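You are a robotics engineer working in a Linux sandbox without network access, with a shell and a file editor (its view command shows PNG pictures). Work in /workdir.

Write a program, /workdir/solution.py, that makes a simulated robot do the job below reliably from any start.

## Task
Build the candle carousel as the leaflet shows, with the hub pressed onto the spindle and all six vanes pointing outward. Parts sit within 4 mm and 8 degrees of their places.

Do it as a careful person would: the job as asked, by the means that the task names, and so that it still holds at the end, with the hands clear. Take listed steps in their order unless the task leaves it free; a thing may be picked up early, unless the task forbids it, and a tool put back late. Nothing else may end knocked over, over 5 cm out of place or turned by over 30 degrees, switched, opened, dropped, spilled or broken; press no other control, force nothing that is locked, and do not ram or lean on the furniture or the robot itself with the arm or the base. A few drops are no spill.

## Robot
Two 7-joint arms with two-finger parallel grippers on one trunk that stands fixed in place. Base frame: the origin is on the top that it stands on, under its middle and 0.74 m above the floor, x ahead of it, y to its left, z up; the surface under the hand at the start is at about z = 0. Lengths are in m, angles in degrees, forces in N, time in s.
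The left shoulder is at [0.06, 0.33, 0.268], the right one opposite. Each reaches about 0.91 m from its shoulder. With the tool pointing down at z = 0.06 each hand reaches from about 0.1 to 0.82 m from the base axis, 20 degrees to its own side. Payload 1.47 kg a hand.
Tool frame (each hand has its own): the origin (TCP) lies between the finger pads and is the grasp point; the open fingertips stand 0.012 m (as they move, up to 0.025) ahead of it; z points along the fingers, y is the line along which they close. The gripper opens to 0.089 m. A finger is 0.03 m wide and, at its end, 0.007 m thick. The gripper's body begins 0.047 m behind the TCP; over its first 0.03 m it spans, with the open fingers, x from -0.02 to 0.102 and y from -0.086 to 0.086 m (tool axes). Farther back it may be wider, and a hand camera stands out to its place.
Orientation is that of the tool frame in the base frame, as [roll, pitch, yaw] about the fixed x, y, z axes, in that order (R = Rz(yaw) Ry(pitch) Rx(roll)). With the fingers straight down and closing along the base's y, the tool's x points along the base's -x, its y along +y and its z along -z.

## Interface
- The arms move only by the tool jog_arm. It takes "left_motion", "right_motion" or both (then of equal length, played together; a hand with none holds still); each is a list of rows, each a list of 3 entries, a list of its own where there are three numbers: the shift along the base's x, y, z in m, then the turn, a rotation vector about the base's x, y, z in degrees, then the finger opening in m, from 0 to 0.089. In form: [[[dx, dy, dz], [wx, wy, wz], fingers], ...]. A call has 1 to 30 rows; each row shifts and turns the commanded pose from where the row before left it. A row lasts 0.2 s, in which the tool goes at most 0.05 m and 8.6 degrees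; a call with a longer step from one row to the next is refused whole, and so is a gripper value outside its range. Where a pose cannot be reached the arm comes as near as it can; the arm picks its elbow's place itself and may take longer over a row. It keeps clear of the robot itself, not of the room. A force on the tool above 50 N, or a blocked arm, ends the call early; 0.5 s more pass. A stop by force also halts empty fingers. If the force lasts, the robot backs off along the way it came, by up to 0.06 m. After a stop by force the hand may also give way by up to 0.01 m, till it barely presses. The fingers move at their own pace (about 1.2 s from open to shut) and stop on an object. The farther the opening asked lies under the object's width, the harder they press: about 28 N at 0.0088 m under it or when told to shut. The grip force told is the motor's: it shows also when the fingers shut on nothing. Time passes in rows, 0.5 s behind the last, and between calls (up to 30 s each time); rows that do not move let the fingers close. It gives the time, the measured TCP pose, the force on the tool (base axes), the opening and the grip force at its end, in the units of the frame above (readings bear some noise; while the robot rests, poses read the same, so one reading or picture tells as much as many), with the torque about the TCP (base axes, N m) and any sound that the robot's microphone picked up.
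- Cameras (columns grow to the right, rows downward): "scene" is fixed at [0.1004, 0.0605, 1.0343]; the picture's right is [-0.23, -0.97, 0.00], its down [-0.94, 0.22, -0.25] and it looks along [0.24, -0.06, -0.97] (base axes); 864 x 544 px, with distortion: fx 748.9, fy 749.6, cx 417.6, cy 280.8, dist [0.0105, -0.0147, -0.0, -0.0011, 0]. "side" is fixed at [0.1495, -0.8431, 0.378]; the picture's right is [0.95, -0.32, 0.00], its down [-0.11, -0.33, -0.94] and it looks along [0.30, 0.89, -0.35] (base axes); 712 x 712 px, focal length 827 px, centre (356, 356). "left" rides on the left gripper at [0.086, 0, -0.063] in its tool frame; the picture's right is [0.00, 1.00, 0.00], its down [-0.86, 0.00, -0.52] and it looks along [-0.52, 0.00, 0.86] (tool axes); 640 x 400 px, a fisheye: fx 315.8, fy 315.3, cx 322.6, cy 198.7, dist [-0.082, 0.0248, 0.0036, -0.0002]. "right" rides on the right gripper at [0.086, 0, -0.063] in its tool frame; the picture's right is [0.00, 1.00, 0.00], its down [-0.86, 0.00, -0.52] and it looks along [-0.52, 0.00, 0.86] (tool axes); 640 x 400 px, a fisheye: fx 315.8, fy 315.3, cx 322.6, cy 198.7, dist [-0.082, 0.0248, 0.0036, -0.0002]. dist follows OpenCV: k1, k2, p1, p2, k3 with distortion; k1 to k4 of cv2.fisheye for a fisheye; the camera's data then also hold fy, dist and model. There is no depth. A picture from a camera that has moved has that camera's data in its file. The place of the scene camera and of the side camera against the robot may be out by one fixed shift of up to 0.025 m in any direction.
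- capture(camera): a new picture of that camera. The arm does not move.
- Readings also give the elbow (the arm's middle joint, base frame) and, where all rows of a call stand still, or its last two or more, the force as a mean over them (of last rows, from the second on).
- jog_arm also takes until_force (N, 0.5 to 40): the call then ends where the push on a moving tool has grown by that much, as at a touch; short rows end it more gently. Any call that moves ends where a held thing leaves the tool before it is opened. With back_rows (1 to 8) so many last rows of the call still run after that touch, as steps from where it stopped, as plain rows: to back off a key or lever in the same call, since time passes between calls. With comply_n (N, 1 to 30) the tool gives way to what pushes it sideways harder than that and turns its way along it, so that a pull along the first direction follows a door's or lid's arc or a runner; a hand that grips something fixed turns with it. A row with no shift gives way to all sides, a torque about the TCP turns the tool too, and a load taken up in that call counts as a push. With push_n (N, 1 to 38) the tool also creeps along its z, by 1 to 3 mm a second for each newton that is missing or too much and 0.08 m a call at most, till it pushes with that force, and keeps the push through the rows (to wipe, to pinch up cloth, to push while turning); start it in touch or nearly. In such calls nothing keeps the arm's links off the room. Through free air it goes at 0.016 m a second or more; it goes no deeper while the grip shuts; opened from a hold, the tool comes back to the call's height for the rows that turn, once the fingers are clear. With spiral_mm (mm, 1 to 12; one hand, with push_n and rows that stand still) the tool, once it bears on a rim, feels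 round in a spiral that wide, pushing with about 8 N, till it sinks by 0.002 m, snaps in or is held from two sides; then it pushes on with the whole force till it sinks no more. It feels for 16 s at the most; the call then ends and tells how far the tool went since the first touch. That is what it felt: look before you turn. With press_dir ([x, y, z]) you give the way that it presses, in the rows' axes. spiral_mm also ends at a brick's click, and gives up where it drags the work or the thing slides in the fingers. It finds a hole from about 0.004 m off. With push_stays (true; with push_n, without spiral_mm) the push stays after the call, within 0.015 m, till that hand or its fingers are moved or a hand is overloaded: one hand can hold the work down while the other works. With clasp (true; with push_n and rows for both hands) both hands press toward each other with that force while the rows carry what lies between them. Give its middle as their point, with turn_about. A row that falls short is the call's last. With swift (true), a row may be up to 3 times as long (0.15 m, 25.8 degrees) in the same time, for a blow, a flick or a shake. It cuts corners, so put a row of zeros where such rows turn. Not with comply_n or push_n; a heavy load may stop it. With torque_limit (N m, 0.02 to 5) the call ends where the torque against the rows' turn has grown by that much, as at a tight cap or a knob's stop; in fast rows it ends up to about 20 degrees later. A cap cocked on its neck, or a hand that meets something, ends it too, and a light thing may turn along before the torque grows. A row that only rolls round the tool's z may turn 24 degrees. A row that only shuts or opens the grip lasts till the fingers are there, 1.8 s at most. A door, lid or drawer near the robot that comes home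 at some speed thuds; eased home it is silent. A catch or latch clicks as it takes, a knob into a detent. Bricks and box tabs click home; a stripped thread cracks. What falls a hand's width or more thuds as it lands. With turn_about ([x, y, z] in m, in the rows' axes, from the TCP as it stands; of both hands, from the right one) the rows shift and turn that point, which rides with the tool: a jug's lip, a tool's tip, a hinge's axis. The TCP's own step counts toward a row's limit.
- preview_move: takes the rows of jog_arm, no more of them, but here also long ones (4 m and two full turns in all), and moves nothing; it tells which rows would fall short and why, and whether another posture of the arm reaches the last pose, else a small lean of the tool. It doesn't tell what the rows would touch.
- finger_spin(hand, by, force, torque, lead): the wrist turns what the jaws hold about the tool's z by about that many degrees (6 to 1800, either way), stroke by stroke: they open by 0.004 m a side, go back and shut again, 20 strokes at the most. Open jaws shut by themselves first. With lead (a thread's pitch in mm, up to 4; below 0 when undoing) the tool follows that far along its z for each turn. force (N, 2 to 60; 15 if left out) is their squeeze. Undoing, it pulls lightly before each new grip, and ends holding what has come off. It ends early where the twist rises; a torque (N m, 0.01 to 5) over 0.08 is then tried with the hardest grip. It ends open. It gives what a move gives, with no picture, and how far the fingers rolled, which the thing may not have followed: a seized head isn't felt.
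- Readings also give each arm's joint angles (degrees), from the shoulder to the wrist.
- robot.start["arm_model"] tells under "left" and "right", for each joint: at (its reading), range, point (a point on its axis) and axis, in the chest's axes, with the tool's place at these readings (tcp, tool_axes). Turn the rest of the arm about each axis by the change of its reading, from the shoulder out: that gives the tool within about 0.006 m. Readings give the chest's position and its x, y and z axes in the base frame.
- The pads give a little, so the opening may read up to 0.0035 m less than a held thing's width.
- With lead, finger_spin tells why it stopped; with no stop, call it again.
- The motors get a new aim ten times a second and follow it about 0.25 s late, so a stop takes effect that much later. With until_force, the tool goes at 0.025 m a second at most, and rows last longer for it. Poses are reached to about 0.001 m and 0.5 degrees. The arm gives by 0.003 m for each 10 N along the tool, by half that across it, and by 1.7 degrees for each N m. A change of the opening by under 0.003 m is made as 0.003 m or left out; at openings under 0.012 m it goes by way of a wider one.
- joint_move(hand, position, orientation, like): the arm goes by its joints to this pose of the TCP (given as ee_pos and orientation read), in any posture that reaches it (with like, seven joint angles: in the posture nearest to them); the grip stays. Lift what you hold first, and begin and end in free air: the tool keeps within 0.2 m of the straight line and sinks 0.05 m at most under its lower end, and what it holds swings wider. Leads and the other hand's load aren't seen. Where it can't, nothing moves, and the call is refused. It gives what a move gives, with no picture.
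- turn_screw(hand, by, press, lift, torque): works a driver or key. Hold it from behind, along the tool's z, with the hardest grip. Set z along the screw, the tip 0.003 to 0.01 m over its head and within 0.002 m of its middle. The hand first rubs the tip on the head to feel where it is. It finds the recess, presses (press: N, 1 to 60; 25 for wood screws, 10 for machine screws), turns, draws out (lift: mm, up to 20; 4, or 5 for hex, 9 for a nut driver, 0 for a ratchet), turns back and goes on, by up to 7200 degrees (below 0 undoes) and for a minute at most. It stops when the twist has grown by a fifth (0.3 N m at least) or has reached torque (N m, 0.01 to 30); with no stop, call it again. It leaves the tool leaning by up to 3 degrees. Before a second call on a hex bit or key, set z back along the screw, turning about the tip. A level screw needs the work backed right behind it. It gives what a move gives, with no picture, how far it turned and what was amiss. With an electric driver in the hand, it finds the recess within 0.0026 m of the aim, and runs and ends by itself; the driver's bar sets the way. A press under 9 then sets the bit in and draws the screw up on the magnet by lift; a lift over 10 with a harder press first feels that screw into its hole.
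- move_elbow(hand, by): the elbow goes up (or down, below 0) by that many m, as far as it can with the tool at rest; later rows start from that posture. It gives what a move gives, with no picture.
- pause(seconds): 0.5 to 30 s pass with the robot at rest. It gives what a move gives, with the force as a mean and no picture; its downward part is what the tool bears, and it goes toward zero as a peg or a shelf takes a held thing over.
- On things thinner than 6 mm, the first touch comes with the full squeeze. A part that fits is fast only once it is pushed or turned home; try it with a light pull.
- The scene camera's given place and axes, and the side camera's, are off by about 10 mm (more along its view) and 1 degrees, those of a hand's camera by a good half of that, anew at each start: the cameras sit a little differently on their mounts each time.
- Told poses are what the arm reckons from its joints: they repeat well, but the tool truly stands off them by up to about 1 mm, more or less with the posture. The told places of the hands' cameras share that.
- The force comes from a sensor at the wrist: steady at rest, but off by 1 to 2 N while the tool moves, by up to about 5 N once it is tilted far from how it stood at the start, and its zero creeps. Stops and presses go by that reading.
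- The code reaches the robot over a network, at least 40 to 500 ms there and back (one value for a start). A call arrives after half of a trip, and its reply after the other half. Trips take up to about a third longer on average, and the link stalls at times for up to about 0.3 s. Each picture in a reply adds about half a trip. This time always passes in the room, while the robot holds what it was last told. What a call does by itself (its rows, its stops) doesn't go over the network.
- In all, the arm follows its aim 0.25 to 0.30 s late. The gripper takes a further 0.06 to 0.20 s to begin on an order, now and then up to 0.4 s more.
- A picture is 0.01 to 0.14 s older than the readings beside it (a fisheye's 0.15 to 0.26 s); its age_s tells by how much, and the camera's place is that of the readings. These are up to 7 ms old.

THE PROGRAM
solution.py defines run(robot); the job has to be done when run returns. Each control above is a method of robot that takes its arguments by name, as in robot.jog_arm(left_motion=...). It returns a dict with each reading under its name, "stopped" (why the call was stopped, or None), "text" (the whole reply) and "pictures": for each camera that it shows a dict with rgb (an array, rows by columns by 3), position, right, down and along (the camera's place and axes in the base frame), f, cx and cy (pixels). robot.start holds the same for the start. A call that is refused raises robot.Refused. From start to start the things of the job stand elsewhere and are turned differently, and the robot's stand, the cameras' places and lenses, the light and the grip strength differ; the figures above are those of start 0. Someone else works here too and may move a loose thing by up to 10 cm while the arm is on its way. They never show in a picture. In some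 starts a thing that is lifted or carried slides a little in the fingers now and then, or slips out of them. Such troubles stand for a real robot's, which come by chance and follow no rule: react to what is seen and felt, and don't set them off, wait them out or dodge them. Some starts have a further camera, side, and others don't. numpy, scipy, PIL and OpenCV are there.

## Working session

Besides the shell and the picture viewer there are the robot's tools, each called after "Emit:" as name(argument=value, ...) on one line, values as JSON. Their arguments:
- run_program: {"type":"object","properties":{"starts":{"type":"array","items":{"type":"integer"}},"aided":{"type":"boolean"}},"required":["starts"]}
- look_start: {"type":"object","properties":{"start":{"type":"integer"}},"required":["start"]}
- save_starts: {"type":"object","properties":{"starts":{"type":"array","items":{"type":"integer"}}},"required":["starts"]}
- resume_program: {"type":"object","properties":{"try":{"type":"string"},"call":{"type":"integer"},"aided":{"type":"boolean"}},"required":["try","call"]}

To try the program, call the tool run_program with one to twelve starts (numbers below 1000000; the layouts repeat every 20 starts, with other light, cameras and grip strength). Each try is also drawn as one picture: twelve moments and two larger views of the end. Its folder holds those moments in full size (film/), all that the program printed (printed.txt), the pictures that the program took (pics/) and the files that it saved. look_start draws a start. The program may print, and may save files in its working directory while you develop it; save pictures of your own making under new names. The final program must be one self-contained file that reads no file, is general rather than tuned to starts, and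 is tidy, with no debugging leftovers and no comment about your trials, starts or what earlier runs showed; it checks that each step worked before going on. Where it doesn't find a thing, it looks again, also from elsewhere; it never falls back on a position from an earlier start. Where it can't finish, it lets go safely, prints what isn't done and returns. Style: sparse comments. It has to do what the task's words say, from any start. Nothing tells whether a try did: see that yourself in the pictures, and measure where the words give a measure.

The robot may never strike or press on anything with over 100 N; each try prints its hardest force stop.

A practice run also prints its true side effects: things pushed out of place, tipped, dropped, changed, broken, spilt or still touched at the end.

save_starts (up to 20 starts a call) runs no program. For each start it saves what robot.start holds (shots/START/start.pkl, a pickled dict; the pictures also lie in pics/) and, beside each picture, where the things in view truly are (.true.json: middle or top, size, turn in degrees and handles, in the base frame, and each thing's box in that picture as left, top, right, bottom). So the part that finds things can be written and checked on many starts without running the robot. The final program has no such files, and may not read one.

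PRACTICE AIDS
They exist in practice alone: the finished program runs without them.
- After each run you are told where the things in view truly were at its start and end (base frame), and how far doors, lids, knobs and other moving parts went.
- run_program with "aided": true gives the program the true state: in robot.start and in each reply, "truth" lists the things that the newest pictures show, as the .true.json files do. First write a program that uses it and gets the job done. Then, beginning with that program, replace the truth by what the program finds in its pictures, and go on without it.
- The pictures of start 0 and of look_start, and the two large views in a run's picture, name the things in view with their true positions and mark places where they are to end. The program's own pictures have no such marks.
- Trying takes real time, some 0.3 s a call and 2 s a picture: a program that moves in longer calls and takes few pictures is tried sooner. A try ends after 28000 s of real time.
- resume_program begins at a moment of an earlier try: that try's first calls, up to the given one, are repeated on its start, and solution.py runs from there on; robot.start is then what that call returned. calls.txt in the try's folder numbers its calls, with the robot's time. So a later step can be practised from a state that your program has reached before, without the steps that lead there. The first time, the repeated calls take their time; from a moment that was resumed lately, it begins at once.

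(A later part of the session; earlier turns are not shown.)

```bash
cd /workdir && ls && wc -l src/*.py dev/*.py && cat src/a_core.py src/b_parts.py
```

```text
build.py
dev
moves.py
ov.py
pics
runs
shots
show.py
solution.py
src
start0
tr.sh
truth.py
v
   179 src/a_core.py
   212 src/b_parts.py
   182 src/c_vision.py
   105 src/d_arm.py
   106 src/e_world.py
   343 src/f_job.py
   227 dev/core.py
   227 dev/core_v0.py
    19 dev/cover.py
    43 dev/dv.py
    33 dev/geo1.py
    22 dev/geo2.py
    18 dev/geo3.py
     6 dev/geo4.py
    10 dev/geo5.py
    35 dev/geo6.py
    30 dev/geo7.py
    38 dev/lib0.py
    25 dev/mkshots.py
    21 dev/replay.py
   145 dev/shim.py
     8 dev/t1.py
    27 dev/t2.py
    23 dev/t3.py
    13 dev/t4.py
    25 dev/t5.py
    37 dev/t6.py
    13 dev/t7.py
  2172 total
"""Builds the candle carousel: pillars, tree spindle, bridge, tapers, hub and vanes, in the leaflet's order."""
import cv2
import numpy as np
from scipy.spatial.transform import Rotation

MM = 0.001
X, Y, Z = np.eye(3)


# ---------------------------------------------------------------- geometry

def frame(at=(0, 0, 0), axes=None):
    T = np.eye(4)
    T[:3, 3] = at
    if axes is not None:
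        T[:3, :3] = axes
    return T


def turn(vector):
    """Rotation matrix of a rotation vector in degrees."""
    return cv2.Rodrigues(np.radians(np.asarray(vector, float)))[0]


def turn_of(axes):
    return Rotation.from_matrix(axes).as_rotvec(degrees=True)


def swing(a, b):
    """Rotation vector of the shortest turn from direction a to direction b."""
    axis = np.cross(a, b)
    return unit(axis) * np.degrees(np.arctan2(np.linalg.norm(axis), np.dot(a, b)))


def inverse(T):
    return frame(-T[:3, :3].T @ T[:3, 3], T[:3, :3].T)


def apply(T, points):
    return np.asarray(points) @ T[:3, :3].T + T[:3, 3]


def nudge(x):
    """Frame of a shift x[:3] in mm and a turn x[3:6] in degrees."""
    return frame(np.asarray(x[:3]) * MM, turn(x[3:6]))


def shifted(T, x):
    """T shifted (mm) and turned about its own origin (degrees), both in the base's axes."""
    return frame(T[:3, 3] + np.asarray(x[:3]) * MM, turn(x[3:6]) @ T[:3, :3])


def offset(A, B):
    """The shift and turn with which shifted takes A to B."""
    return np.r_[(B[:3, 3] - A[:3, 3]) / MM, turn_of(B[:3, :3] @ A[:3, :3].T)]


def spin(angle):
    return frame(axes=turn(Z * angle))


def raised(T, height):
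    return frame(Z * height) @ T


def unit(v):
    return v / np.maximum(np.linalg.norm(v, axis=-1, keepdims=True), 1e-12)


def wrap(angle, period=360.0):
    return (angle + period / 2) % period - period / 2


def heading(v):
    return float(np.degrees(np.arctan2(v[1], v[0])))


def level(angle):
    return np.array([np.cos(np.radians(angle)), np.sin(np.radians(angle)), 0.0])


def apart(A, B):
    return float(np.linalg.norm(A[:3, 3] - B[:3, 3]))


def lean(T):
    return float(np.linalg.norm(swing(T[:3, 2], Z)))


# ---------------------------------------------------------------- shapes (given in mm)
# An outline has rows of: point, step along the edge, outward direction, tone.
# A tone weighs how the inside differs from the outside: brighter, yellower, or either way in brightness.

BRIGHT, DARK = (1, 0, 0), (-1, 0, 0)
BRASS, WAX, PALE, WALNUT, RED = (0.8, 0.3, 0), (0.2, 0.6, 0), (0.1, 1.5, 0.25), (0, -1.2, 0.5), (0, -0.4, 0)
EITHER = (0, 0, 1)


def outline(points, steps, outward, tone):
    return np.column_stack(np.broadcast_arrays(points * MM, steps * MM, outward, np.array(tone, float)))


def circle(radius, z, at=(0, 0), count=24):
    a = np.arange(count) * 2 * np.pi / count
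    return np.column_stack([np.cos(a), np.sin(a), 0 * a]) * radius + [*at, z]


def ring(radius, z, tone, at=(0, 0), count=24):
    out = circle(1, 0, count=count)
    return outline(circle(radius, z, at, count), np.cross(Z, out) * 2 * np.pi * radius / count, out, tone)


def line(a, b, outward, tone, count=6):
    a, b = np.array(a, float), np.array(b, float)
    share = (np.arange(count)[:, None] + 0.5) / count
    return outline(a + share * (b - a), (b - a) / count, np.array(outward, float), tone)


def flanks(eye, profile, tone, pitch=5.0):
    """Both silhouette lines of an upright turned shape with a profile of (z, radius) sections."""
    e, rows = eye / MM, []
    for (z0, r0), (z1, r1) in zip(profile, profile[1:]):
        reach = r0 + (r1 - r0) * (e[2] - z0) / (z1 - z0)
        half = np.degrees(np.arccos(np.clip(reach / np.hypot(e[0], e[1]), -1, 1)))
        for out in (level(heading(e) - half), level(heading(e) + half)):
            rows.append(line(out * r0 + Z * z0, out * r1 + Z * z1, out, tone, int(np.ceil((z1 - z0) / pitch))))
    return np.vstack(rows)


def arc(eye, radius, z, side, tone, count=8, width=65):
    """The stretch of a circle that faces the eye (side 1) or faces away from it (side -1)."""
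    out = side * np.array([level(heading(eye) + a) for a in np.linspace(-width, width, count)])
    return outline(out * radius + Z * z, np.cross(Z, out) * radius * np.radians(2 * width) / count, out, tone)


# A solid is convex and has rows of a normal and an offset, with normal . p + offset <= 0 inside.

def block(low, high):
    return np.column_stack([np.vstack([np.eye(3), -np.eye(3)]), np.r_[np.negative(high), low] * MM])


def post(low, high, at=(0, 0)):
    (z0, r0), (z1, r1) = low, high
    normals = circle(1, (r0 - r1) / (z1 - z0), count=14)
    sides = np.column_stack([normals, -(normals @ [*at, z0] + 0.974 * r0) * MM])
    return np.vstack([sides, [0, 0, 1, -z1 * MM], [0, 0, -1, z0 * MM]])


def placed(solids, T):
    back = inverse(T)
    return [solid @ back for solid in solids]


def hidden(eye, points, solids):
    """Which points lie behind one of the solids, seen from the eye."""
    out = np.zeros(len(points), bool)
    for solid in solids:
        start = solid[:, :3] @ eye + solid[:, 3] + 0.3 * MM
        rate = (points - eye) @ solid[:, :3].T
        cross = -start / np.where(np.abs(rate) < 1e-9, 1e-9, rate)
        enter = np.where(rate <= -1e-9, cross, 0).max(axis=1)
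        leave = np.where(rate > -1e-9, cross, 1).min(axis=1)
        out |= enter < np.minimum(leave, 1)
    return out


def balls(points, radius):
    """Rows of a centre and a radius: the room that a thing takes up."""
    return np.column_stack([points, np.full(len(points), radius)]) * MM


def probes(inside, outside, bright=0.0, yellow=0.0):
    """Rows of two points and the weights that scale the step in colour between them to about one."""
    inside, outside = np.broadcast_arrays(np.atleast_2d(inside), np.atleast_2d(outside))
    return np.column_stack([inside * MM, outside * MM, np.tile([bright, yellow], (len(inside), 1))])


def stem_probes(heights, offset, **step):
    return np.vstack([probes([0, 0, z], circle(offset, z, count=4), **step) for z in heights])


# ---------------------------------------------------------------- the hand and the parts

DOWN = np.diag([-1.0, 1.0, -1.0])
MOUNT = frame([0.0863, 0, -0.0631], turn(Y * -31.13) @ turn(Z * 90))


def fingertip(gap):
    """How far the fingertips stand ahead of the TCP at an opening, both in mm."""
    return np.sqrt(51 ** 2 - (gap / 2 - 10.5) ** 2) - 27.7


def finger_outline(gap):
    tip, rows = fingertip(gap), []
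    for s in (-1, 1):
        y = s * (gap / 2 + 0.2)
        rows += [line((-15, y, tip - 22), (-15, y, tip - 3), (0, -s, 0), DARK, 10),
                 line((-12, y, tip + 0.3), (12, y, tip + 0.3), (0, -s, 1), DARK, 10),
                 line((15, y + s * 3, tip - 0.15), (15, y + s * 6, tip - 0.15), Z, DARK, 4),
                 line((15, y + s * 7.1, tip - 9), (15, y + s * 7.1, tip - 1), Y * s, DARK, 6)]
    return np.vstack(rows)


def finger_solids(gap):
    tip, solids = fingertip(gap), []
    for s in (-1, 1):
        for width, inner, outer, end in ((15.5, -0.6, 8.5, tip + 1.5), (12, 0, 17, tip - 6), (19, 1, 26, -14), (19, 1, 50, -28)):
            low, high = sorted([s * (gap / 2 + inner), s * (gap / 2 + outer)])
            solids.append(block((-width, low, -80), (width, high, end)))
    return solids


def hand_boxes(gap):
    """Low and high corners of the boxes that hold the fingers, gripper, camera and wrist."""
    tip, h = fingertip(gap) + 1, gap / 2
    return np.array([[(-15, -h - 7, -22), (15, h + 7, tip)], [(-10, -h - 15, -22), (10, h + 15, tip - 8)],
                     [(-18, -h - 32, -40), (18, h + 32, -18)], [(-22, -h - 46, -77), (22, h + 46, -40)],
                     [(-48, -58, -130), (48, 58, -77)], [(60, -20, -90), (104, 20, -45)],
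                     [(30, -12, -135), (90, 12, -70)], [(-62, -62, -310), (62, 62, -130)]]) * MM


def hold(at, tilt=0.0, yaw=0.0):
    """A tool pose in a part's frame: the camera is on the part's -x side at yaw 0, and tilt lowers it."""
    return frame(np.array(at) * MM, turn(Z * yaw) @ turn(Y * -tilt) @ DOWN)


def lying(z, pitch=90.0):
    return frame(Z * z * MM, turn(Y * pitch))


class Base:
    name, turns, cell = 'base', range(0, 180, 3), 3
    rests = [frame()]
    spread = (4, 4, 0.5, 0.1, 0.1, 3)
    top, hole, bearing, cup_rim = 22, 62, 32.5, 40
    cups = [level(a)[:2] * 82 for a in (45, 135, 225, 315)]
    edges = np.vstack([ring(102, 22, WALNUT, count=60), ring(8.1, 32.5, BRASS)]
                      + [ring(5.1, 22, DARK, (x, 0), 16) for x in (-62, 62)]
                      + [ring(r, z, BRASS, c) for c in cups for r, z in ((17.05, 25.6), (10.1, 40.1))])
    solids = [post((0, 102), (22, 102))] + [post((22, 10.1), (40, 10.1), c) for c in cups]
    room = np.vstack([balls(circle(90, 11, count=30), 12), balls(circle(62, 11, count=20), 11)]
                     + [balls([[*c, 28]], 15) for c in cups])
    marks = np.vstack([probes(circle(13, 26, c, 6), circle(23, 22, c, 6), yellow=2) for c in cups]
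                      + [probes(circle(5, 32, count=4), circle(16, 22, count=4), yellow=2)]
                      + [probes([x, 0, 22], circle(10, 22, (x, 0), 4), bright=-2) for x in (-62, 62)])

    @staticmethod
    def outline(eye):
        return Base.edges


class Pillar:
    name, turns, cell = 'pillar', [0], 2
    notch, depth, slack, squeeze = 15, 15, 5, 0
    rests = [frame(Z * 5 * MM)]
    spread = (4, 4, 0.4, 0.2, 0.2, 0)
    width, opening, symmetry = 18, 38, 15
    holds = [hold((0, 0, 157))]
    shaft = [(41, 7.0), (52, 7.6), (68, 8.4), (85, 7.9), (100, 7.4), (116, 6.95), (130, 6.8)]
    solids = [post((0, 4.6), (15, 4.6)), post((15, 9), (35, 9)), post((35, 6.8), (137, 6.8)),
              post((137, 9), (160, 9)), post((160, 3.8), (174, 3.4))]
    room = balls([[0, 0, z] for z in range(6, 172, 11)], 9)
    marks = stem_probes(range(35, 166, 13), 17, yellow=6)

    @staticmethod
    def outline(eye):
        return np.vstack([flanks(eye, [(16, 9), (34, 9)], PALE), flanks(eye, Pillar.shaft, PALE, 8),
                          flanks(eye, [(138, 9), (159, 9)], PALE, 3), flanks(eye, [(161, 3.95), (171, 3.95), (177, 2.3)], PALE, 3),
                          arc(eye, 9, 15, 1, PALE), arc(eye, 9, 160, -1, PALE, 10), arc(eye, 9, 160, 1, EITHER),
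                          arc(eye, 2.3, 177.3, -1, PALE, 4)])


class Taper:
    name, turns, cell = 'taper', [0], 2
    notch, depth, slack, squeeze = 15, 18, 2, 11.5
    rests = [frame(Z * 4 * MM)]
    spread = (4, 4, 0.4, 0.3, 0.3, 0)
    width, opening, symmetry = 14, 32, 15
    holds = [hold((0, 0, 60), tilt) for tilt in (10, 20, 30)]
    solids = [post((0, 6.8), (68, 6.8)), post((68, 6.8), (79, 2.5))]
    room = balls([[0, 0, z] for z in range(6, 82, 9)], 7)
    marks = stem_probes(range(30, 75, 8), 14, yellow=1.5)

    @staticmethod
    def outline(eye):
        return np.vstack([flanks(eye, [(2, 6.4), (14, 6.7), (66, 6.7), (74, 5.3), (79, 2.3)], WAX, 3.5),
                          arc(eye, 6.4, 0.9, 1, WAX, 10), arc(eye, 2, 79.5, -1, WAX, 4)])


class Spindle:
    name, turns, cell = 'spindle', [0], 2
    notch, depth, slack, squeeze = 15, 26.5, 5, 0
    rests = [frame(Z * 4 * MM)]
    spread = (4, 4, 0.4, 0.3, 0.3, 0)
    width, opening, symmetry = 5, 30, 15
    length = 220
    holds = [hold((0, 0, 196))]
    solids = [post((29, 44), (35, 44)), post((108, 7.7), (132, 7.7)), post((35, 2.5), (219, 2.5))]
    trees = [post((35, 42), (95, 28))]
    room = np.vstack([balls(circle(36, 34, count=14), 9), balls(circle(27, 58, count=8), 14), balls(circle(27, 82, count=8), 10),
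                      balls([[0, 0, z] for z in (112, 128)], 9), balls([[0, 0, z] for z in (3, 15, *range(140, 220, 7))], 4)])
    marks = np.vstack([probes(circle(40, 35, count=16), circle(50, 35, count=16), bright=2, yellow=2),
                       stem_probes((112, 120, 128), 15, yellow=-1.5)])

    @staticmethod
    def outline(eye):
        return np.vstack([arc(eye, 44.7, 30.5, 1, BRIGHT, 20, 80), arc(eye, 44.7, 34, -1, BRIGHT, 20, 80),
                          flanks(eye, [(110, 8), (130, 8)], RED, 2),
                          arc(eye, 7, 108, 1, RED), arc(eye, 7, 132, -1, RED),
                          flanks(eye, [(170, 2.4), (218, 2.4)], EITHER, 4), arc(eye, 2, 219.5, -1, EITHER, 3)])


class Bridge:
    name, turns, cell = 'bridge', range(0, 180, 3), 2
    notch, depth, slack, squeeze = 180, 60, 5, 0
    rests = [frame()]
    spread = (4, 4, 0.4, 0.2, 0.2, 4)
    width, opening, symmetry = 22, 44, 180
    holds = [hold((-32, 0, 26))]
    edges = np.vstack([ring(4, 12, DARK, (x, 0), 20) for x in (-62, 62)] + [ring(2.5, 12, DARK, count=16)]
                      + [line((-74, 11 * s, 12), (74, 11 * s, 12), Y * s, WALNUT, 20) for s in (-1, 1)]
                      + [line((76 * s, -9, 12), (76 * s, 9, 12), X * s, WALNUT, 4) for s in (-1, 1)])
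    solids = [block((-76, -11, 0), (76, 11, 12))]
    room = balls([[x, y, 6] for x in range(-70, 71, 10) for y in (-5, 5)], 7)
    marks = np.vstack([probes([x, 0, 12], [[x - 9, 0, 12], [x + 9, 0, 12], [x, 7, 12], [x, -7, 12]], bright=-2.5) for x in (-62, 0, 62)]
                      + [probes([x, 5 * s, 12], [x, 20 * s, 6], yellow=-7) for x in (-70, -45, -20, 20, 45, 70) for s in (-1, 1)])

    @staticmethod
    def outline(eye):
        return Bridge.edges


class Hub:
    name, turns, cell = 'hub', range(0, 60, 6), 2
    notch, depth, slack, squeeze = 15, 14, 8, 0
    rests = [frame()]
    spread = (4, 4, 0.4, 0.2, 0.2, 6)
    width, opening, symmetry = 56, 80, 60
    top, socket = 24, 19
    holds = [hold((0, 0, 24), 0, yaw) for yaw in (0, 20, 40)]
    edges = np.vstack([ring(28.05, 24, BRIGHT, count=48)]
                      + [line(c + 3.7 * u - 2.6 * v, c + 3.7 * u + 2.6 * v, u, DARK, 3)
                         for a in range(0, 360, 60) for c in [level(a) * 19 + Z * 23.3]
                         for b in range(a, a + 360, 90) for u, v in [(level(b), level(b + 90))]])
    solids = [post((0, 28), (23.2, 28)), post((24, 8.5), (33, 8.5)), post((33, 8.5), (41, 4))]
    room = np.vstack([balls(circle(17, 12, count=10), 13), balls([[0, 0, 32]], 9)])
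    marks = np.vstack([probes(circle(19, 23, count=6), circle(19, 24, count=12)[1::2], bright=-1.5),
                       probes(circle(19, 23, count=6), circle(26, 24, count=6), bright=-1.5),
                       probes(circle(24, 24, count=12)[1::2], circle(44, 12, count=12)[1::2], bright=2.5),
                       probes([0, 0, 30], circle(19, 24, count=12)[1::4], yellow=3)])

    @staticmethod
    def outline(eye):
        return Hub.edges


class Vane:
    """Its frame lies on the peg's axis under the stem, with x toward the blade's tip."""
    name, turns, cell = 'vane', range(0, 360, 5), 3
    notch, depth, slack, squeeze = 360, 20, 5, 0
    rests = [frame(Z * 28.5 * MM, turn(Y * 2.5))]
    spread = (4, 4, 1, 1.5, 1.5, 4)
    width, opening, symmetry = 10, 28, 360
    peg = 20
    holds = [hold((22, 0, 24.5))]
    blade = frame(Z * 5 * MM, turn(X * 25))
    solids = [block((-5, -5, 0), (42, 5, 10))] + placed([block((37, -9, -1), (95, 9, 1))], blade)
    room = np.vstack([balls([[x, 0, 5] for x in range(0, 42, 8)], 6), balls([[0, 0, -6], [0, 0, -15]], 5),
                      balls(apply(blade, np.array([[48, 0, 0], [62, 7, 0], [62, -7, 0], [76, 11, 0], [76, -11, 0],
                                                   [88, 14, 0], [88, 0, 0], [88, -14, 0]]) * MM) / MM, 8)])
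    marks = np.vstack([probes([x, 0, 10], [[x, -15, 8], [x, 15, 8]], bright=2) for x in (0, 10, 20, 30)]
                      + [probes([0, 0, 10], [-15, 0, 8], bright=2)]
                      + [probes([x, s * (w - 5), 5 + s * 0.45 * (w - 5)], [x, s * (w + 7), 5 + s * 0.45 * w], bright=1.6)
                         for x, w in ((50, 11.5), (65, 14.5), (78, 17), (88, 19)) for s in (-1, 1)]
                      + [probes([91, y, 5 + 0.45 * y], [102, y, 5 + 0.45 * y], bright=1.6) for y in (-10, 0, 10)])

    @staticmethod
    def outline(eye):
        e, across, up = eye / MM, Vane.blade[:3, 1], Vane.blade[:3, 2]
        rows = []
        for s in (-1, 1):
            z = 0 if s * e[1] > 5 else 10
            rows.append(line((-3, 5.1 * s, z), (34, 5.1 * s, z), Y * s + Z * (z - 5) / 5, BRIGHT, 10))
            face = Z * 5 + up * (-0.9 if s * (e - X * 65) @ across > 16 else 0.9)
            rows.append(line(face + X * 39 + across * s * 10.1, face + X * 89 + across * s * 21.6, across * s, BRIGHT, 14))
        face = Z * 5 + up * (-0.9 if e[0] > 96 else 0.9)
        rows.append(line(face + X * 96.1 - across * 17, face + X * 96.1 + across * 17, X, BRIGHT, 10))
        z = 0 if e[0] < -5 else 10
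        rows.append(line((-5, -4, z), (-5, 4, z), -X, BRIGHT, 5))
        rows.append(line((42.2, -4, 10), (42.2, 4, 10), X, EITHER, 5))
        return np.vstack(rows)
```

```bash
cd /workdir && cat src/c_vision.py src/d_arm.py
```

```text
# ---------------------------------------------------------------- pictures

class Shot:
    """A hand camera's picture with its lens, the pose that the robot told and the fingers' opening."""

    def __init__(self, picture, gap):
        raw = picture['rgb'].astype(np.float32)
        self.rgb = cv2.GaussianBlur(raw, (0, 0), 0.6)
        logs = np.log(cv2.GaussianBlur(raw, (0, 0), 1.0) + 6)
        self.tones = np.dstack([logs[..., :2].mean(axis=2), logs @ np.float32([-1, 2, -1])])
        self.focal = np.array([picture['f'], picture.get('fy', picture['f'])])
        self.centre = np.array([picture['cx'], picture['cy']])
        self.dist = np.asarray(picture['dist'], float)
        axes = np.column_stack([picture['right'], picture['down'], picture['along']])
        self.told = frame(picture['position'], Rotation.from_matrix(axes).as_matrix())
        self.tool = self.told @ inverse(MOUNT)
        self.gap = gap
        self.fingers = placed(finger_solids(gap), self.tool)
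        self.correct(frame())

    def correct(self, fix):
        self.pose = self.told @ fix
        self.view = inverse(self.pose)

    def project(self, points):
        """Pixels of points given in the camera's frame."""
        across = np.maximum(np.hypot(points[..., 0], points[..., 1]), 1e-9)
        a = np.arctan2(across, points[..., 2])
        b, k = a * a, self.dist
        scale = a * (1 + b * (k[0] + b * (k[1] + b * (k[2] + b * k[3])))) / across
        return points[..., :2] * scale[..., None] * self.focal + self.centre

    def covers(self, pixels, margin=4):
        height, width = self.rgb.shape[:2]
        u, v = pixels[..., 0], pixels[..., 1]
        return ((u > margin) & (u < width - 1 - margin) & (v > margin) & (v < height - 1 - margin)
                & (np.linalg.norm(pixels - self.centre, axis=-1) < 0.485 * width - margin))

    @staticmethod
    def sample(image, pixels):
        pixels = pixels.astype(np.float32)
        return cv2.remap(image, pixels[..., 0], pixels[..., 1], cv2.INTER_LINEAR, borderMode=cv2.BORDER_REPLICATE)

    def layer(self, grid, z, image):
        """The picture laid onto a grid at one height; not a number where it shows nothing of it."""
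        points = grid + Z * z
        pixels = self.project(apply(self.view, points))
        sparse = points[::3, ::3]
        behind = hidden(self.pose[:3, 3], sparse.reshape(-1, 3), self.fingers).reshape(sparse.shape[:2])
        behind = behind.repeat(3, 0).repeat(3, 1)[:grid.shape[0], :grid.shape[1]]
        out = self.sample(image, pixels)
        out[behind | ~self.covers(pixels)] = np.nan
        return out

    def trace(self, rows, T):
        """Pixels, steps along the edge and outward normals of an outline whose frame is T in the camera's."""
        at = self.project(apply(T, rows[:, :3]))
        along = self.project(apply(T, rows[:, :3] + 0.1 * rows[:, 3:6])) - at
        out = self.project(apply(T, rows[:, :3] + 1e-4 * rows[:, 6:9])) - at
        normal = unit(along)[:, ::-1] * [1, -1]
        span = np.clip(4 * np.linalg.norm(along, axis=1, keepdims=True), 1.0, 3.5)
        return at, unit(along) * span, normal * np.where(np.sum(normal * out, axis=1) < 0, -1, 1)[:, None]

    def slopes(self, at, along, normal, tone, reach):
        """Offsets along each normal, and how steeply the colour falls there as the tone asks."""
        steps = np.arange(-reach - 1.5, reach + 1.6, 0.5)
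        path = at[:, None] + steps[:, None] * normal[:, None]
        colour = sum(self.sample(self.rgb, path + k * along[:, None]) for k in (-1, -0.5, 0, 0.5, 1)) / 5
        mean = colour.mean(axis=1, keepdims=True) + 12
        fall = colour[:, :-4] - colour[:, 4:]
        bright, yellow = fall.sum(axis=2) / mean.sum(axis=2), (fall / mean) @ [-1, 2, -1]
        return steps[2:-2], tone[:, :1] * bright + tone[:, 1:2] * yellow + tone[:, 2:] * np.abs(bright)

    def edges(self, at, along, normal, tone, reach):
        """Offset and contrast of the best edge within reach along each normal."""
        steps, slope = self.slopes(at, along, normal, tone, reach)
        steps, before, middle, after = steps[1:-1], slope[:, :-2], slope[:, 1:-1], slope[:, 2:]
        peaks = np.where((middle >= before) & (middle > after) & (middle > 0), middle, 0)
        best = np.argmax(peaks * np.exp(-0.7 * (steps / reach) ** 2), axis=1)
        i = np.arange(len(at)), best
        bend = np.minimum(before[i] - 2 * middle[i] + after[i], -1e-6)
        return steps[best] + np.clip(0.25 * (before[i] - after[i]) / bend, -0.5, 0.5), peaks[i]


class Fit:
    """Robust least-squares match of outlines to pictures.

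    A view is (shot, place, shape, solids): place(x) is the shape's frame in the camera's, shape(eye) is its
    outline and the solids, in its frame, may hide it. x has a prior about zero; a spread of zero fixes it.
    """

    def __init__(self, views, spread, start=None, reaches=(6, 4, 2.5, 2)):
        self.views, spread = views, np.asarray(spread, float)
        self.x = np.zeros(len(spread)) if start is None else np.array(start, float)
        free = np.flatnonzero(spread)
        # The last unknown lets all edges lie a little out or in, as blur and shading make them.
        prior = np.diag(np.r_[spread[free], 0.15] ** -2.0)
        self.error = spread.copy()
        for reach in reaches:
            self.marks = [self.measure(view, reach) for view in views]
            trust = np.concatenate([mark[3] for mark in self.marks])
            miss = self.misses(self.x)
            slopes = np.column_stack([(self.misses(self.x + 0.01 * e) - miss) / 0.01 for e in np.eye(len(spread))[free]]
                                     + [np.ones(len(miss))])
            step = np.zeros(len(prior))
            for width in np.array([1.0, 0.7, 0.5, 0.45, 0.45, 0.45]) * reach:
                weight = 2.5 * trust / (1 + ((miss + slopes @ step) / width) ** 2) ** 2
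                normal = slopes.T @ (slopes * weight[:, None]) + prior
                step = -np.linalg.solve(normal, slopes.T @ (weight * miss) + prior @ np.r_[self.x[free], 0])
            self.x[free] += step[:-1]
            self.error[free] = np.sqrt(np.diag(np.linalg.inv(normal)))[:-1]
        self.good = (np.abs(miss + slopes @ step) < 1.0) & (trust > 0.3)
        self.count = int(self.good.sum())
        self.score = self.count / max(len(self.good), 20)

    def measure(self, view, reach):
        shot, place, shape, solids = view
        T = place(self.x)
        eye = inverse(T)[:3, 3]
        rows = shape(eye)
        at, along, normal = shot.trace(rows, T)
        seen = np.flatnonzero(shot.covers(at) & ~hidden(eye, rows[:, :3], solids))
        if not len(seen):
            return rows[seen, :3], at[seen], normal[seen], np.zeros(0)
        offset, contrast = shot.edges(at[seen], along[seen], normal[seen], rows[seen, 9:], reach)
        return rows[seen, :3], at[seen] + offset[:, None] * normal[seen], normal[seen], np.clip((contrast - 0.03) / 0.12, 0, 1)

    def misses(self, x):
        return np.concatenate([np.sum((shot.project(apply(place(x), points)) - found) * normal, axis=1)
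                               for (shot, place, _, _), (points, found, normal, _) in zip(self.views, self.marks)])


def likeliest(shot, rows, frames, count=3):
    """Indices of the frames (in the camera's) at which an outline best lies on the picture's edges."""
    scores = []
    for T in frames:
        at, _, normal = shot.trace(rows, T)
        ends = shot.sample(shot.tones, np.stack([at - 2.5 * normal, at + 2.5 * normal], axis=1))
        fall = ends[:, 0] - ends[:, 1]
        slope = np.sum(fall * rows[:, 9:11], axis=1) + rows[:, 11] * np.abs(fall[:, 0])
        scores.append(np.mean(np.clip(slope, -0.1, 0.35) * shot.covers(at)))
    return np.argsort(scores)[::-1][:count]


def search(shots, kind, rest, turns, low, high, count=8, cell=2 * MM):
    """The best-scoring places of a part that rests in a given way between two corners of the table."""
    pad = int(np.ceil(np.abs(apply(rest, kind.marks[:, :6].reshape(-1, 3))[:, :2]).max() * 1.42 / cell)) + 1
    size = np.ceil((np.array(high) - low) / cell).astype(int)
    xs, ys = (low[k] + cell * np.arange(-pad, size[k] + pad) for k in (0, 1))
    grid = np.stack(np.broadcast_arrays(xs[:, None], ys[None], 0.0), axis=-1)
    layers = {}

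    def window(k, point, weights):
        key = k, round(point[2] / cell)
        if key not in layers:
            layers[key] = shots[k].layer(grid, key[1] * cell, shots[k].tones)
        if key + weights not in layers:
            layers[key + weights] = layers[key] @ np.float32(weights)
        i, j = pad + np.round(point[:2] / cell).astype(int)
        return layers[key + weights][i:i + size[0], j:j + size[1]]

    best, best_turn = np.full(size, -1, np.float32), np.zeros(size)
    for angle in turns:
        T = spin(angle) @ rest
        total, seen = np.zeros(size, np.float32), np.zeros(size, np.float32)
        for inside, outside, weights in zip(apply(T, kind.marks[:, :3]), apply(T, kind.marks[:, 3:6]), kind.marks[:, 6:]):
            for k in range(len(shots)):
                step = window(k, inside, tuple(weights)) - window(k, outside, tuple(weights))
                valid = step == step
                np.add(total, np.clip(np.minimum(step, 4 - step), -0.5, 1), out=total, where=valid)
                seen += valid
        score = total / np.maximum(seen, 0.85 * min(len(shots), 2) * len(kind.marks))
        best_turn[score > best] = angle
        best = np.maximum(best, score)
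    found = []
    for _ in range(count):
        i, j = np.unravel_index(np.argmax(best), best.shape)
        found.append((float(best[i, j]), frame(grid[i + pad, j + pad]) @ spin(best_turn[i, j]) @ rest))
        best[max(i - 10, 0):i + 11, max(j - 10, 0):j + 11] = -1
    return found


# ---------------------------------------------------------------- the arms

class Trouble(Exception):
    """A move or a step did not go as planned."""


def split(T):
    """A tool's turn as its lean from straight down (a rotation vector) and its yaw."""
    tilt = swing(-Z, T[:3, 2])
    return tilt, heading(turn(-tilt) @ -T[:3, 0])


def tool_at(position, yaw, tilt=(0, 0, 0)):
    return frame(position, turn(tilt) @ turn(Z * yaw) @ DOWN)


def viewpoint(target, distance, yaw, slope):
    """The tool pose whose camera looks at a target along a heading, sloping so far from straight down."""
    axes = turn(Z * yaw) @ turn(Y * (22 - slope)) @ DOWN
    return frame(target - distance * turn(Z * yaw) @ turn(Y * -slope) @ -Z - axes @ MOUNT[:3, 3], axes)


class Arm:
    def __init__(self, robot, side):
        self.robot, self.side, self.sign = robot, side, 1 if side == 'left' else -1
        self.shoulder = np.array([0.06, 0.33 * self.sign, 0.268])
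        self.home = tool_at([0.39, 0.48 * self.sign, 0.36], 130 * self.sign)
        self.fix, self.slack = frame(), np.zeros(6)
        self.load, self.grip = None, None
        self.read(robot.start)
        self.opening, self.aim = min(self.gap, 89), self.reading

    def read(self, reply):
        axes = Rotation.from_euler('xyz', reply[self.side + '_orientation'], degrees=True).as_matrix()
        self.reading = frame(reply[self.side + '_ee_pos'], axes)
        self.gap = reply[self.side + '_finger_gap'] / MM
        self.force = np.array(reply[self.side + '_wrist_force'])
        self.elbow = reply[self.side + '_elbow'][2]

    @property
    def pose(self):
        return shifted(self.reading, self.slack)

    def look(self):
        shot = Shot(self.robot.capture(camera=self.side)['pictures'][self.side], self.gap)
        shot.correct(self.fix)
        self.slack = offset(self.reading, shot.tool)
        return shot

    def wrist(self, T):
        return apply(T, Z * -0.247) - self.shoulder

    def twist(self, T):
        """About how far the last joint is wound, from 0 to 360 degrees."""
        return self.sign * (split(T)[1] - heading(self.wrist(T))) % 360

    def strain(self, T):
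        """Zero for an easy pose, one at the edge of the arm's reach."""
        reach = np.linalg.norm(self.wrist(T))
        return max(0, (0.30 - reach) / 0.07, (reach - 0.58) / 0.08, (abs(self.twist(T) - 180) - 120) / 35)

    def between(self, A, B, step=0.04):
        """Poses from A to B, with the hand turning the way that its last joint allows."""
        (tilt_a, yaw_a), (tilt_b, yaw_b) = split(A), split(B)
        yaw = wrap(yaw_b - yaw_a)
        if abs(yaw) > 25:
            yaw = self.sign * (self.twist(B) - self.twist(A)) + wrap(heading(self.wrist(B)) - heading(self.wrist(A)))
        count = int(np.ceil(max(apart(A, B) / step, np.hypot(yaw, np.linalg.norm(tilt_b - tilt_a)) / 8, 1)))
        return [tool_at(A[:3, 3] + s * (B[:3, 3] - A[:3, 3]), yaw_a + s * yaw, tilt_a + s * (tilt_b - tilt_a))
                for s in np.arange(1, count + 1) / count]

    def play(self, poses, **options):
        """Goes through the poses; true if a force that was asked for ended the move."""
        goals = [shifted(T, -self.slack) for T in poses]
        rows = [[(B[:3, 3] - A[:3, 3]).tolist(), turn_of(B[:3, :3] @ A[:3, :3].T).tolist(), float(self.opening * MM)]
                for A, B in zip([self.aim] + goals, goals)]
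        for first in range(0, len(rows), 30):
            reply = self.robot.jog_arm(**{self.side + '_motion': rows[first:first + 30]}, **options)
            self.read(reply)
            if reply['stopped']:
                self.aim = self.reading
                if 'as much as was asked' in reply['stopped']:
                    return True
                raise Trouble(reply['stopped'])
        # The arm rests a little off its aim each time, so only part of a small miss is corrected.
        miss = offset(goals[-1], self.reading)
        share = 0 if options or np.linalg.norm(self.force) > 2.5 else 0.4 if np.abs(miss).max() < 1.8 else 1
        self.aim = shifted(goals[-1], share * miss)
        return False

    @property
    def aimed(self):
        return shifted(self.aim, self.slack)

    def go(self, goal, step=0.04):
        self.play(self.between(self.aimed, goal, step) + [goal])

    def feel(self, goal, force, step=1.5 * MM):
        return self.play(self.between(self.aimed, goal, step), until_force=force)

    def open(self, opening):
        self.opening = opening
        self.play([self.aimed])
```

```bash
cd /workdir && cat src/e_world.py
```

```text
# ---------------------------------------------------------------- what is on the table

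TABLE = (0.09, -0.46), (0.53, 0.46)
ROBOT = np.vstack([balls([[x, 0, z] for z in range(0, 700, 40) for x in (0, 15)], 58),
                   balls([[60, y, z] for z in range(0, 330, 50) for y in (-330, 330)], 75)])


class Thing:
    """A part, at a pose in the frame of the part that carries it or else in the base frame."""

    def __init__(self, kind, pose):
        self.kind, self.local, self.rest, self.support = kind, pose, pose, None

    @property
    def pose(self):
        return self.support.pose @ self.local if self.support else self.local

    def put(self, pose):
        self.local = inverse(self.support.pose) @ pose if self.support else pose

    def settled(self):
        """The pose at which the part would rest in its present place."""
        axes = turn(swing(self.local[:3, :3] @ self.rest[2, :3], Z)) @ self.local[:3, :3]
        local = frame([*self.local[:2, 3], self.rest[2, 3]], axes)
        return self.support.pose @ local if self.support else local

    def room(self, pose=None):
        T = self.pose if pose is None else pose
        return np.column_stack([apply(T, self.kind.room[:, :3]), self.kind.room[:, 3]])


def gap_between(a, b):
    """The least distance between two sets of balls."""
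    return float((np.linalg.norm(a[:, None, :3] - b[None, :, :3], axis=2) - a[:, 3:] - b[:, 3]).min())


def overlap(eye, a, b):
    """The share of the balls a that another ball lies before or behind, seen from the eye."""
    (ua, ra), (ub, rb) = ((unit(s[:, :3] - eye), s[:, 3] / np.linalg.norm(s[:, :3] - eye, axis=1)) for s in (a, b))
    return float(np.mean((np.linalg.norm(ua[:, None] - ub, axis=2) < ra[:, None] + rb).any(axis=1)))


def clearance(tool, boxes, obstacles):
    """The least distance of the hand's boxes from a set of balls."""
    points = apply(inverse(tool), obstacles[:, :3])
    outside = np.maximum(boxes[:, None, 0] - points, points - boxes[:, None, 1]).clip(0)
    return float((np.linalg.norm(outside, axis=2) - obstacles[:, 3]).min())


def lowest(tool, boxes):
    """The height of the lowest corner of the hand's boxes."""
    return float((boxes * tool[2, :3]).min(axis=1).sum(axis=1).min() + tool[2, 3])


def match(kind, pose, shots, spread, others=(), reaches=(6, 4, 2.5, 2)):
    """Fits a standing part near a pose; the others' solids may hide it."""
    back = inverse(pose)
    fit = Fit([(shot, lambda x, shot=shot: shot.view @ shifted(pose, x), kind.outline,
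                kind.solids + placed(shot.fingers + list(others), back)) for shot in shots], spread, reaches=reaches)
    fit.pose = shifted(pose, fit.x)
    return fit


def match_held(kind, grip, shot):
    """Fits a part between the fingers, at the pose that it had in the tool's frame or where it may have slid."""
    view = shot.view @ shot.tool

    def attempt(x, spread):
        start = nudge(x) @ grip
        fingers = placed(finger_solids(shot.gap), inverse(start))
        fit = Fit([(shot, lambda x: view @ nudge(x) @ grip, kind.outline, kind.solids + fingers)], spread, x)
        fit.pose = nudge(fit.x) @ grip
        return fit

    firm = attempt(np.zeros(6), (0.6, 0.15, 0.6, 0.25, 0.4, 0.3))
    eye = inverse(view @ grip)[:3, 3]
    rows = kind.outline(eye)
    rows = rows[~hidden(eye, rows[:, :3], kind.solids + placed(finger_solids(shot.gap), inverse(grip)))]
    slides = np.array([[x, 0, z, 0, pitch, 0] for x in (-8, -4, 0, 4, 8) for z in range(-16, 21, 2) for pitch in range(-12, 13, 2)], float)
    best = likeliest(shot, rows, [view @ nudge(x) @ grip for x in slides], 3)
    loose = max((attempt(x, (3, 0.15, 8, 0.25, 5, 0.3)) for x in [firm.x, *slides[best]]), key=lambda fit: fit.count)
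    return firm, loose


def finger_view(shot):
    rows = finger_outline(shot.gap)
    return shot, lambda x: inverse(MOUNT @ nudge(x)) @ frame(np.array(x[-3:]) * MM + X * 0.4 * MM), lambda eye: rows, []


def fix_by_fingers(shot):
    """How the camera sits on its mount, roughly, from where it sees the fingers."""
    across, along = np.arange(-13.5, 13.6, 1.5), np.arange(-32, 33, 4)
    shifts = np.array([[x, y, z, 0, 0, 0, 0, 0, 0] for z in along for x in across for y in across])
    best = likeliest(shot, finger_outline(shot.gap), [frame(-x[:3] * MM) @ inverse(MOUNT) for x in shifts], 4)
    fits = [Fit([finger_view(shot)], [10, 10, 20, 0.3, 0.3, 0.3, 0, 0, 0], shifts[i], (4, 3, 2, 2)) for i in best]
    return max(fits, key=lambda fit: fit.count)


def fix_by_base(shots, base, rough):
    """How the camera sits on its mount, from the fingers and the carousel's base seen from several sides."""
    views = [(shot, lambda x, shot=shot: inverse(shot.told @ nudge(x)) @ shifted(base, x[6:12]), Base.outline,
              Base.solids + placed(shot.fingers, inverse(base))) for shot in shots]
    spread = [10, 10, 20, 0.7, 0.7, 0.7, 5, 5, 0.2, 0.05, 0.05, 3, 0.2, 0.05, 0.2]
    return Fit(views + [finger_view(shot) for shot in shots], spread, np.r_[rough[:6], np.zeros(9)], (8, 6, 4, 2.5, 2, 2))
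```

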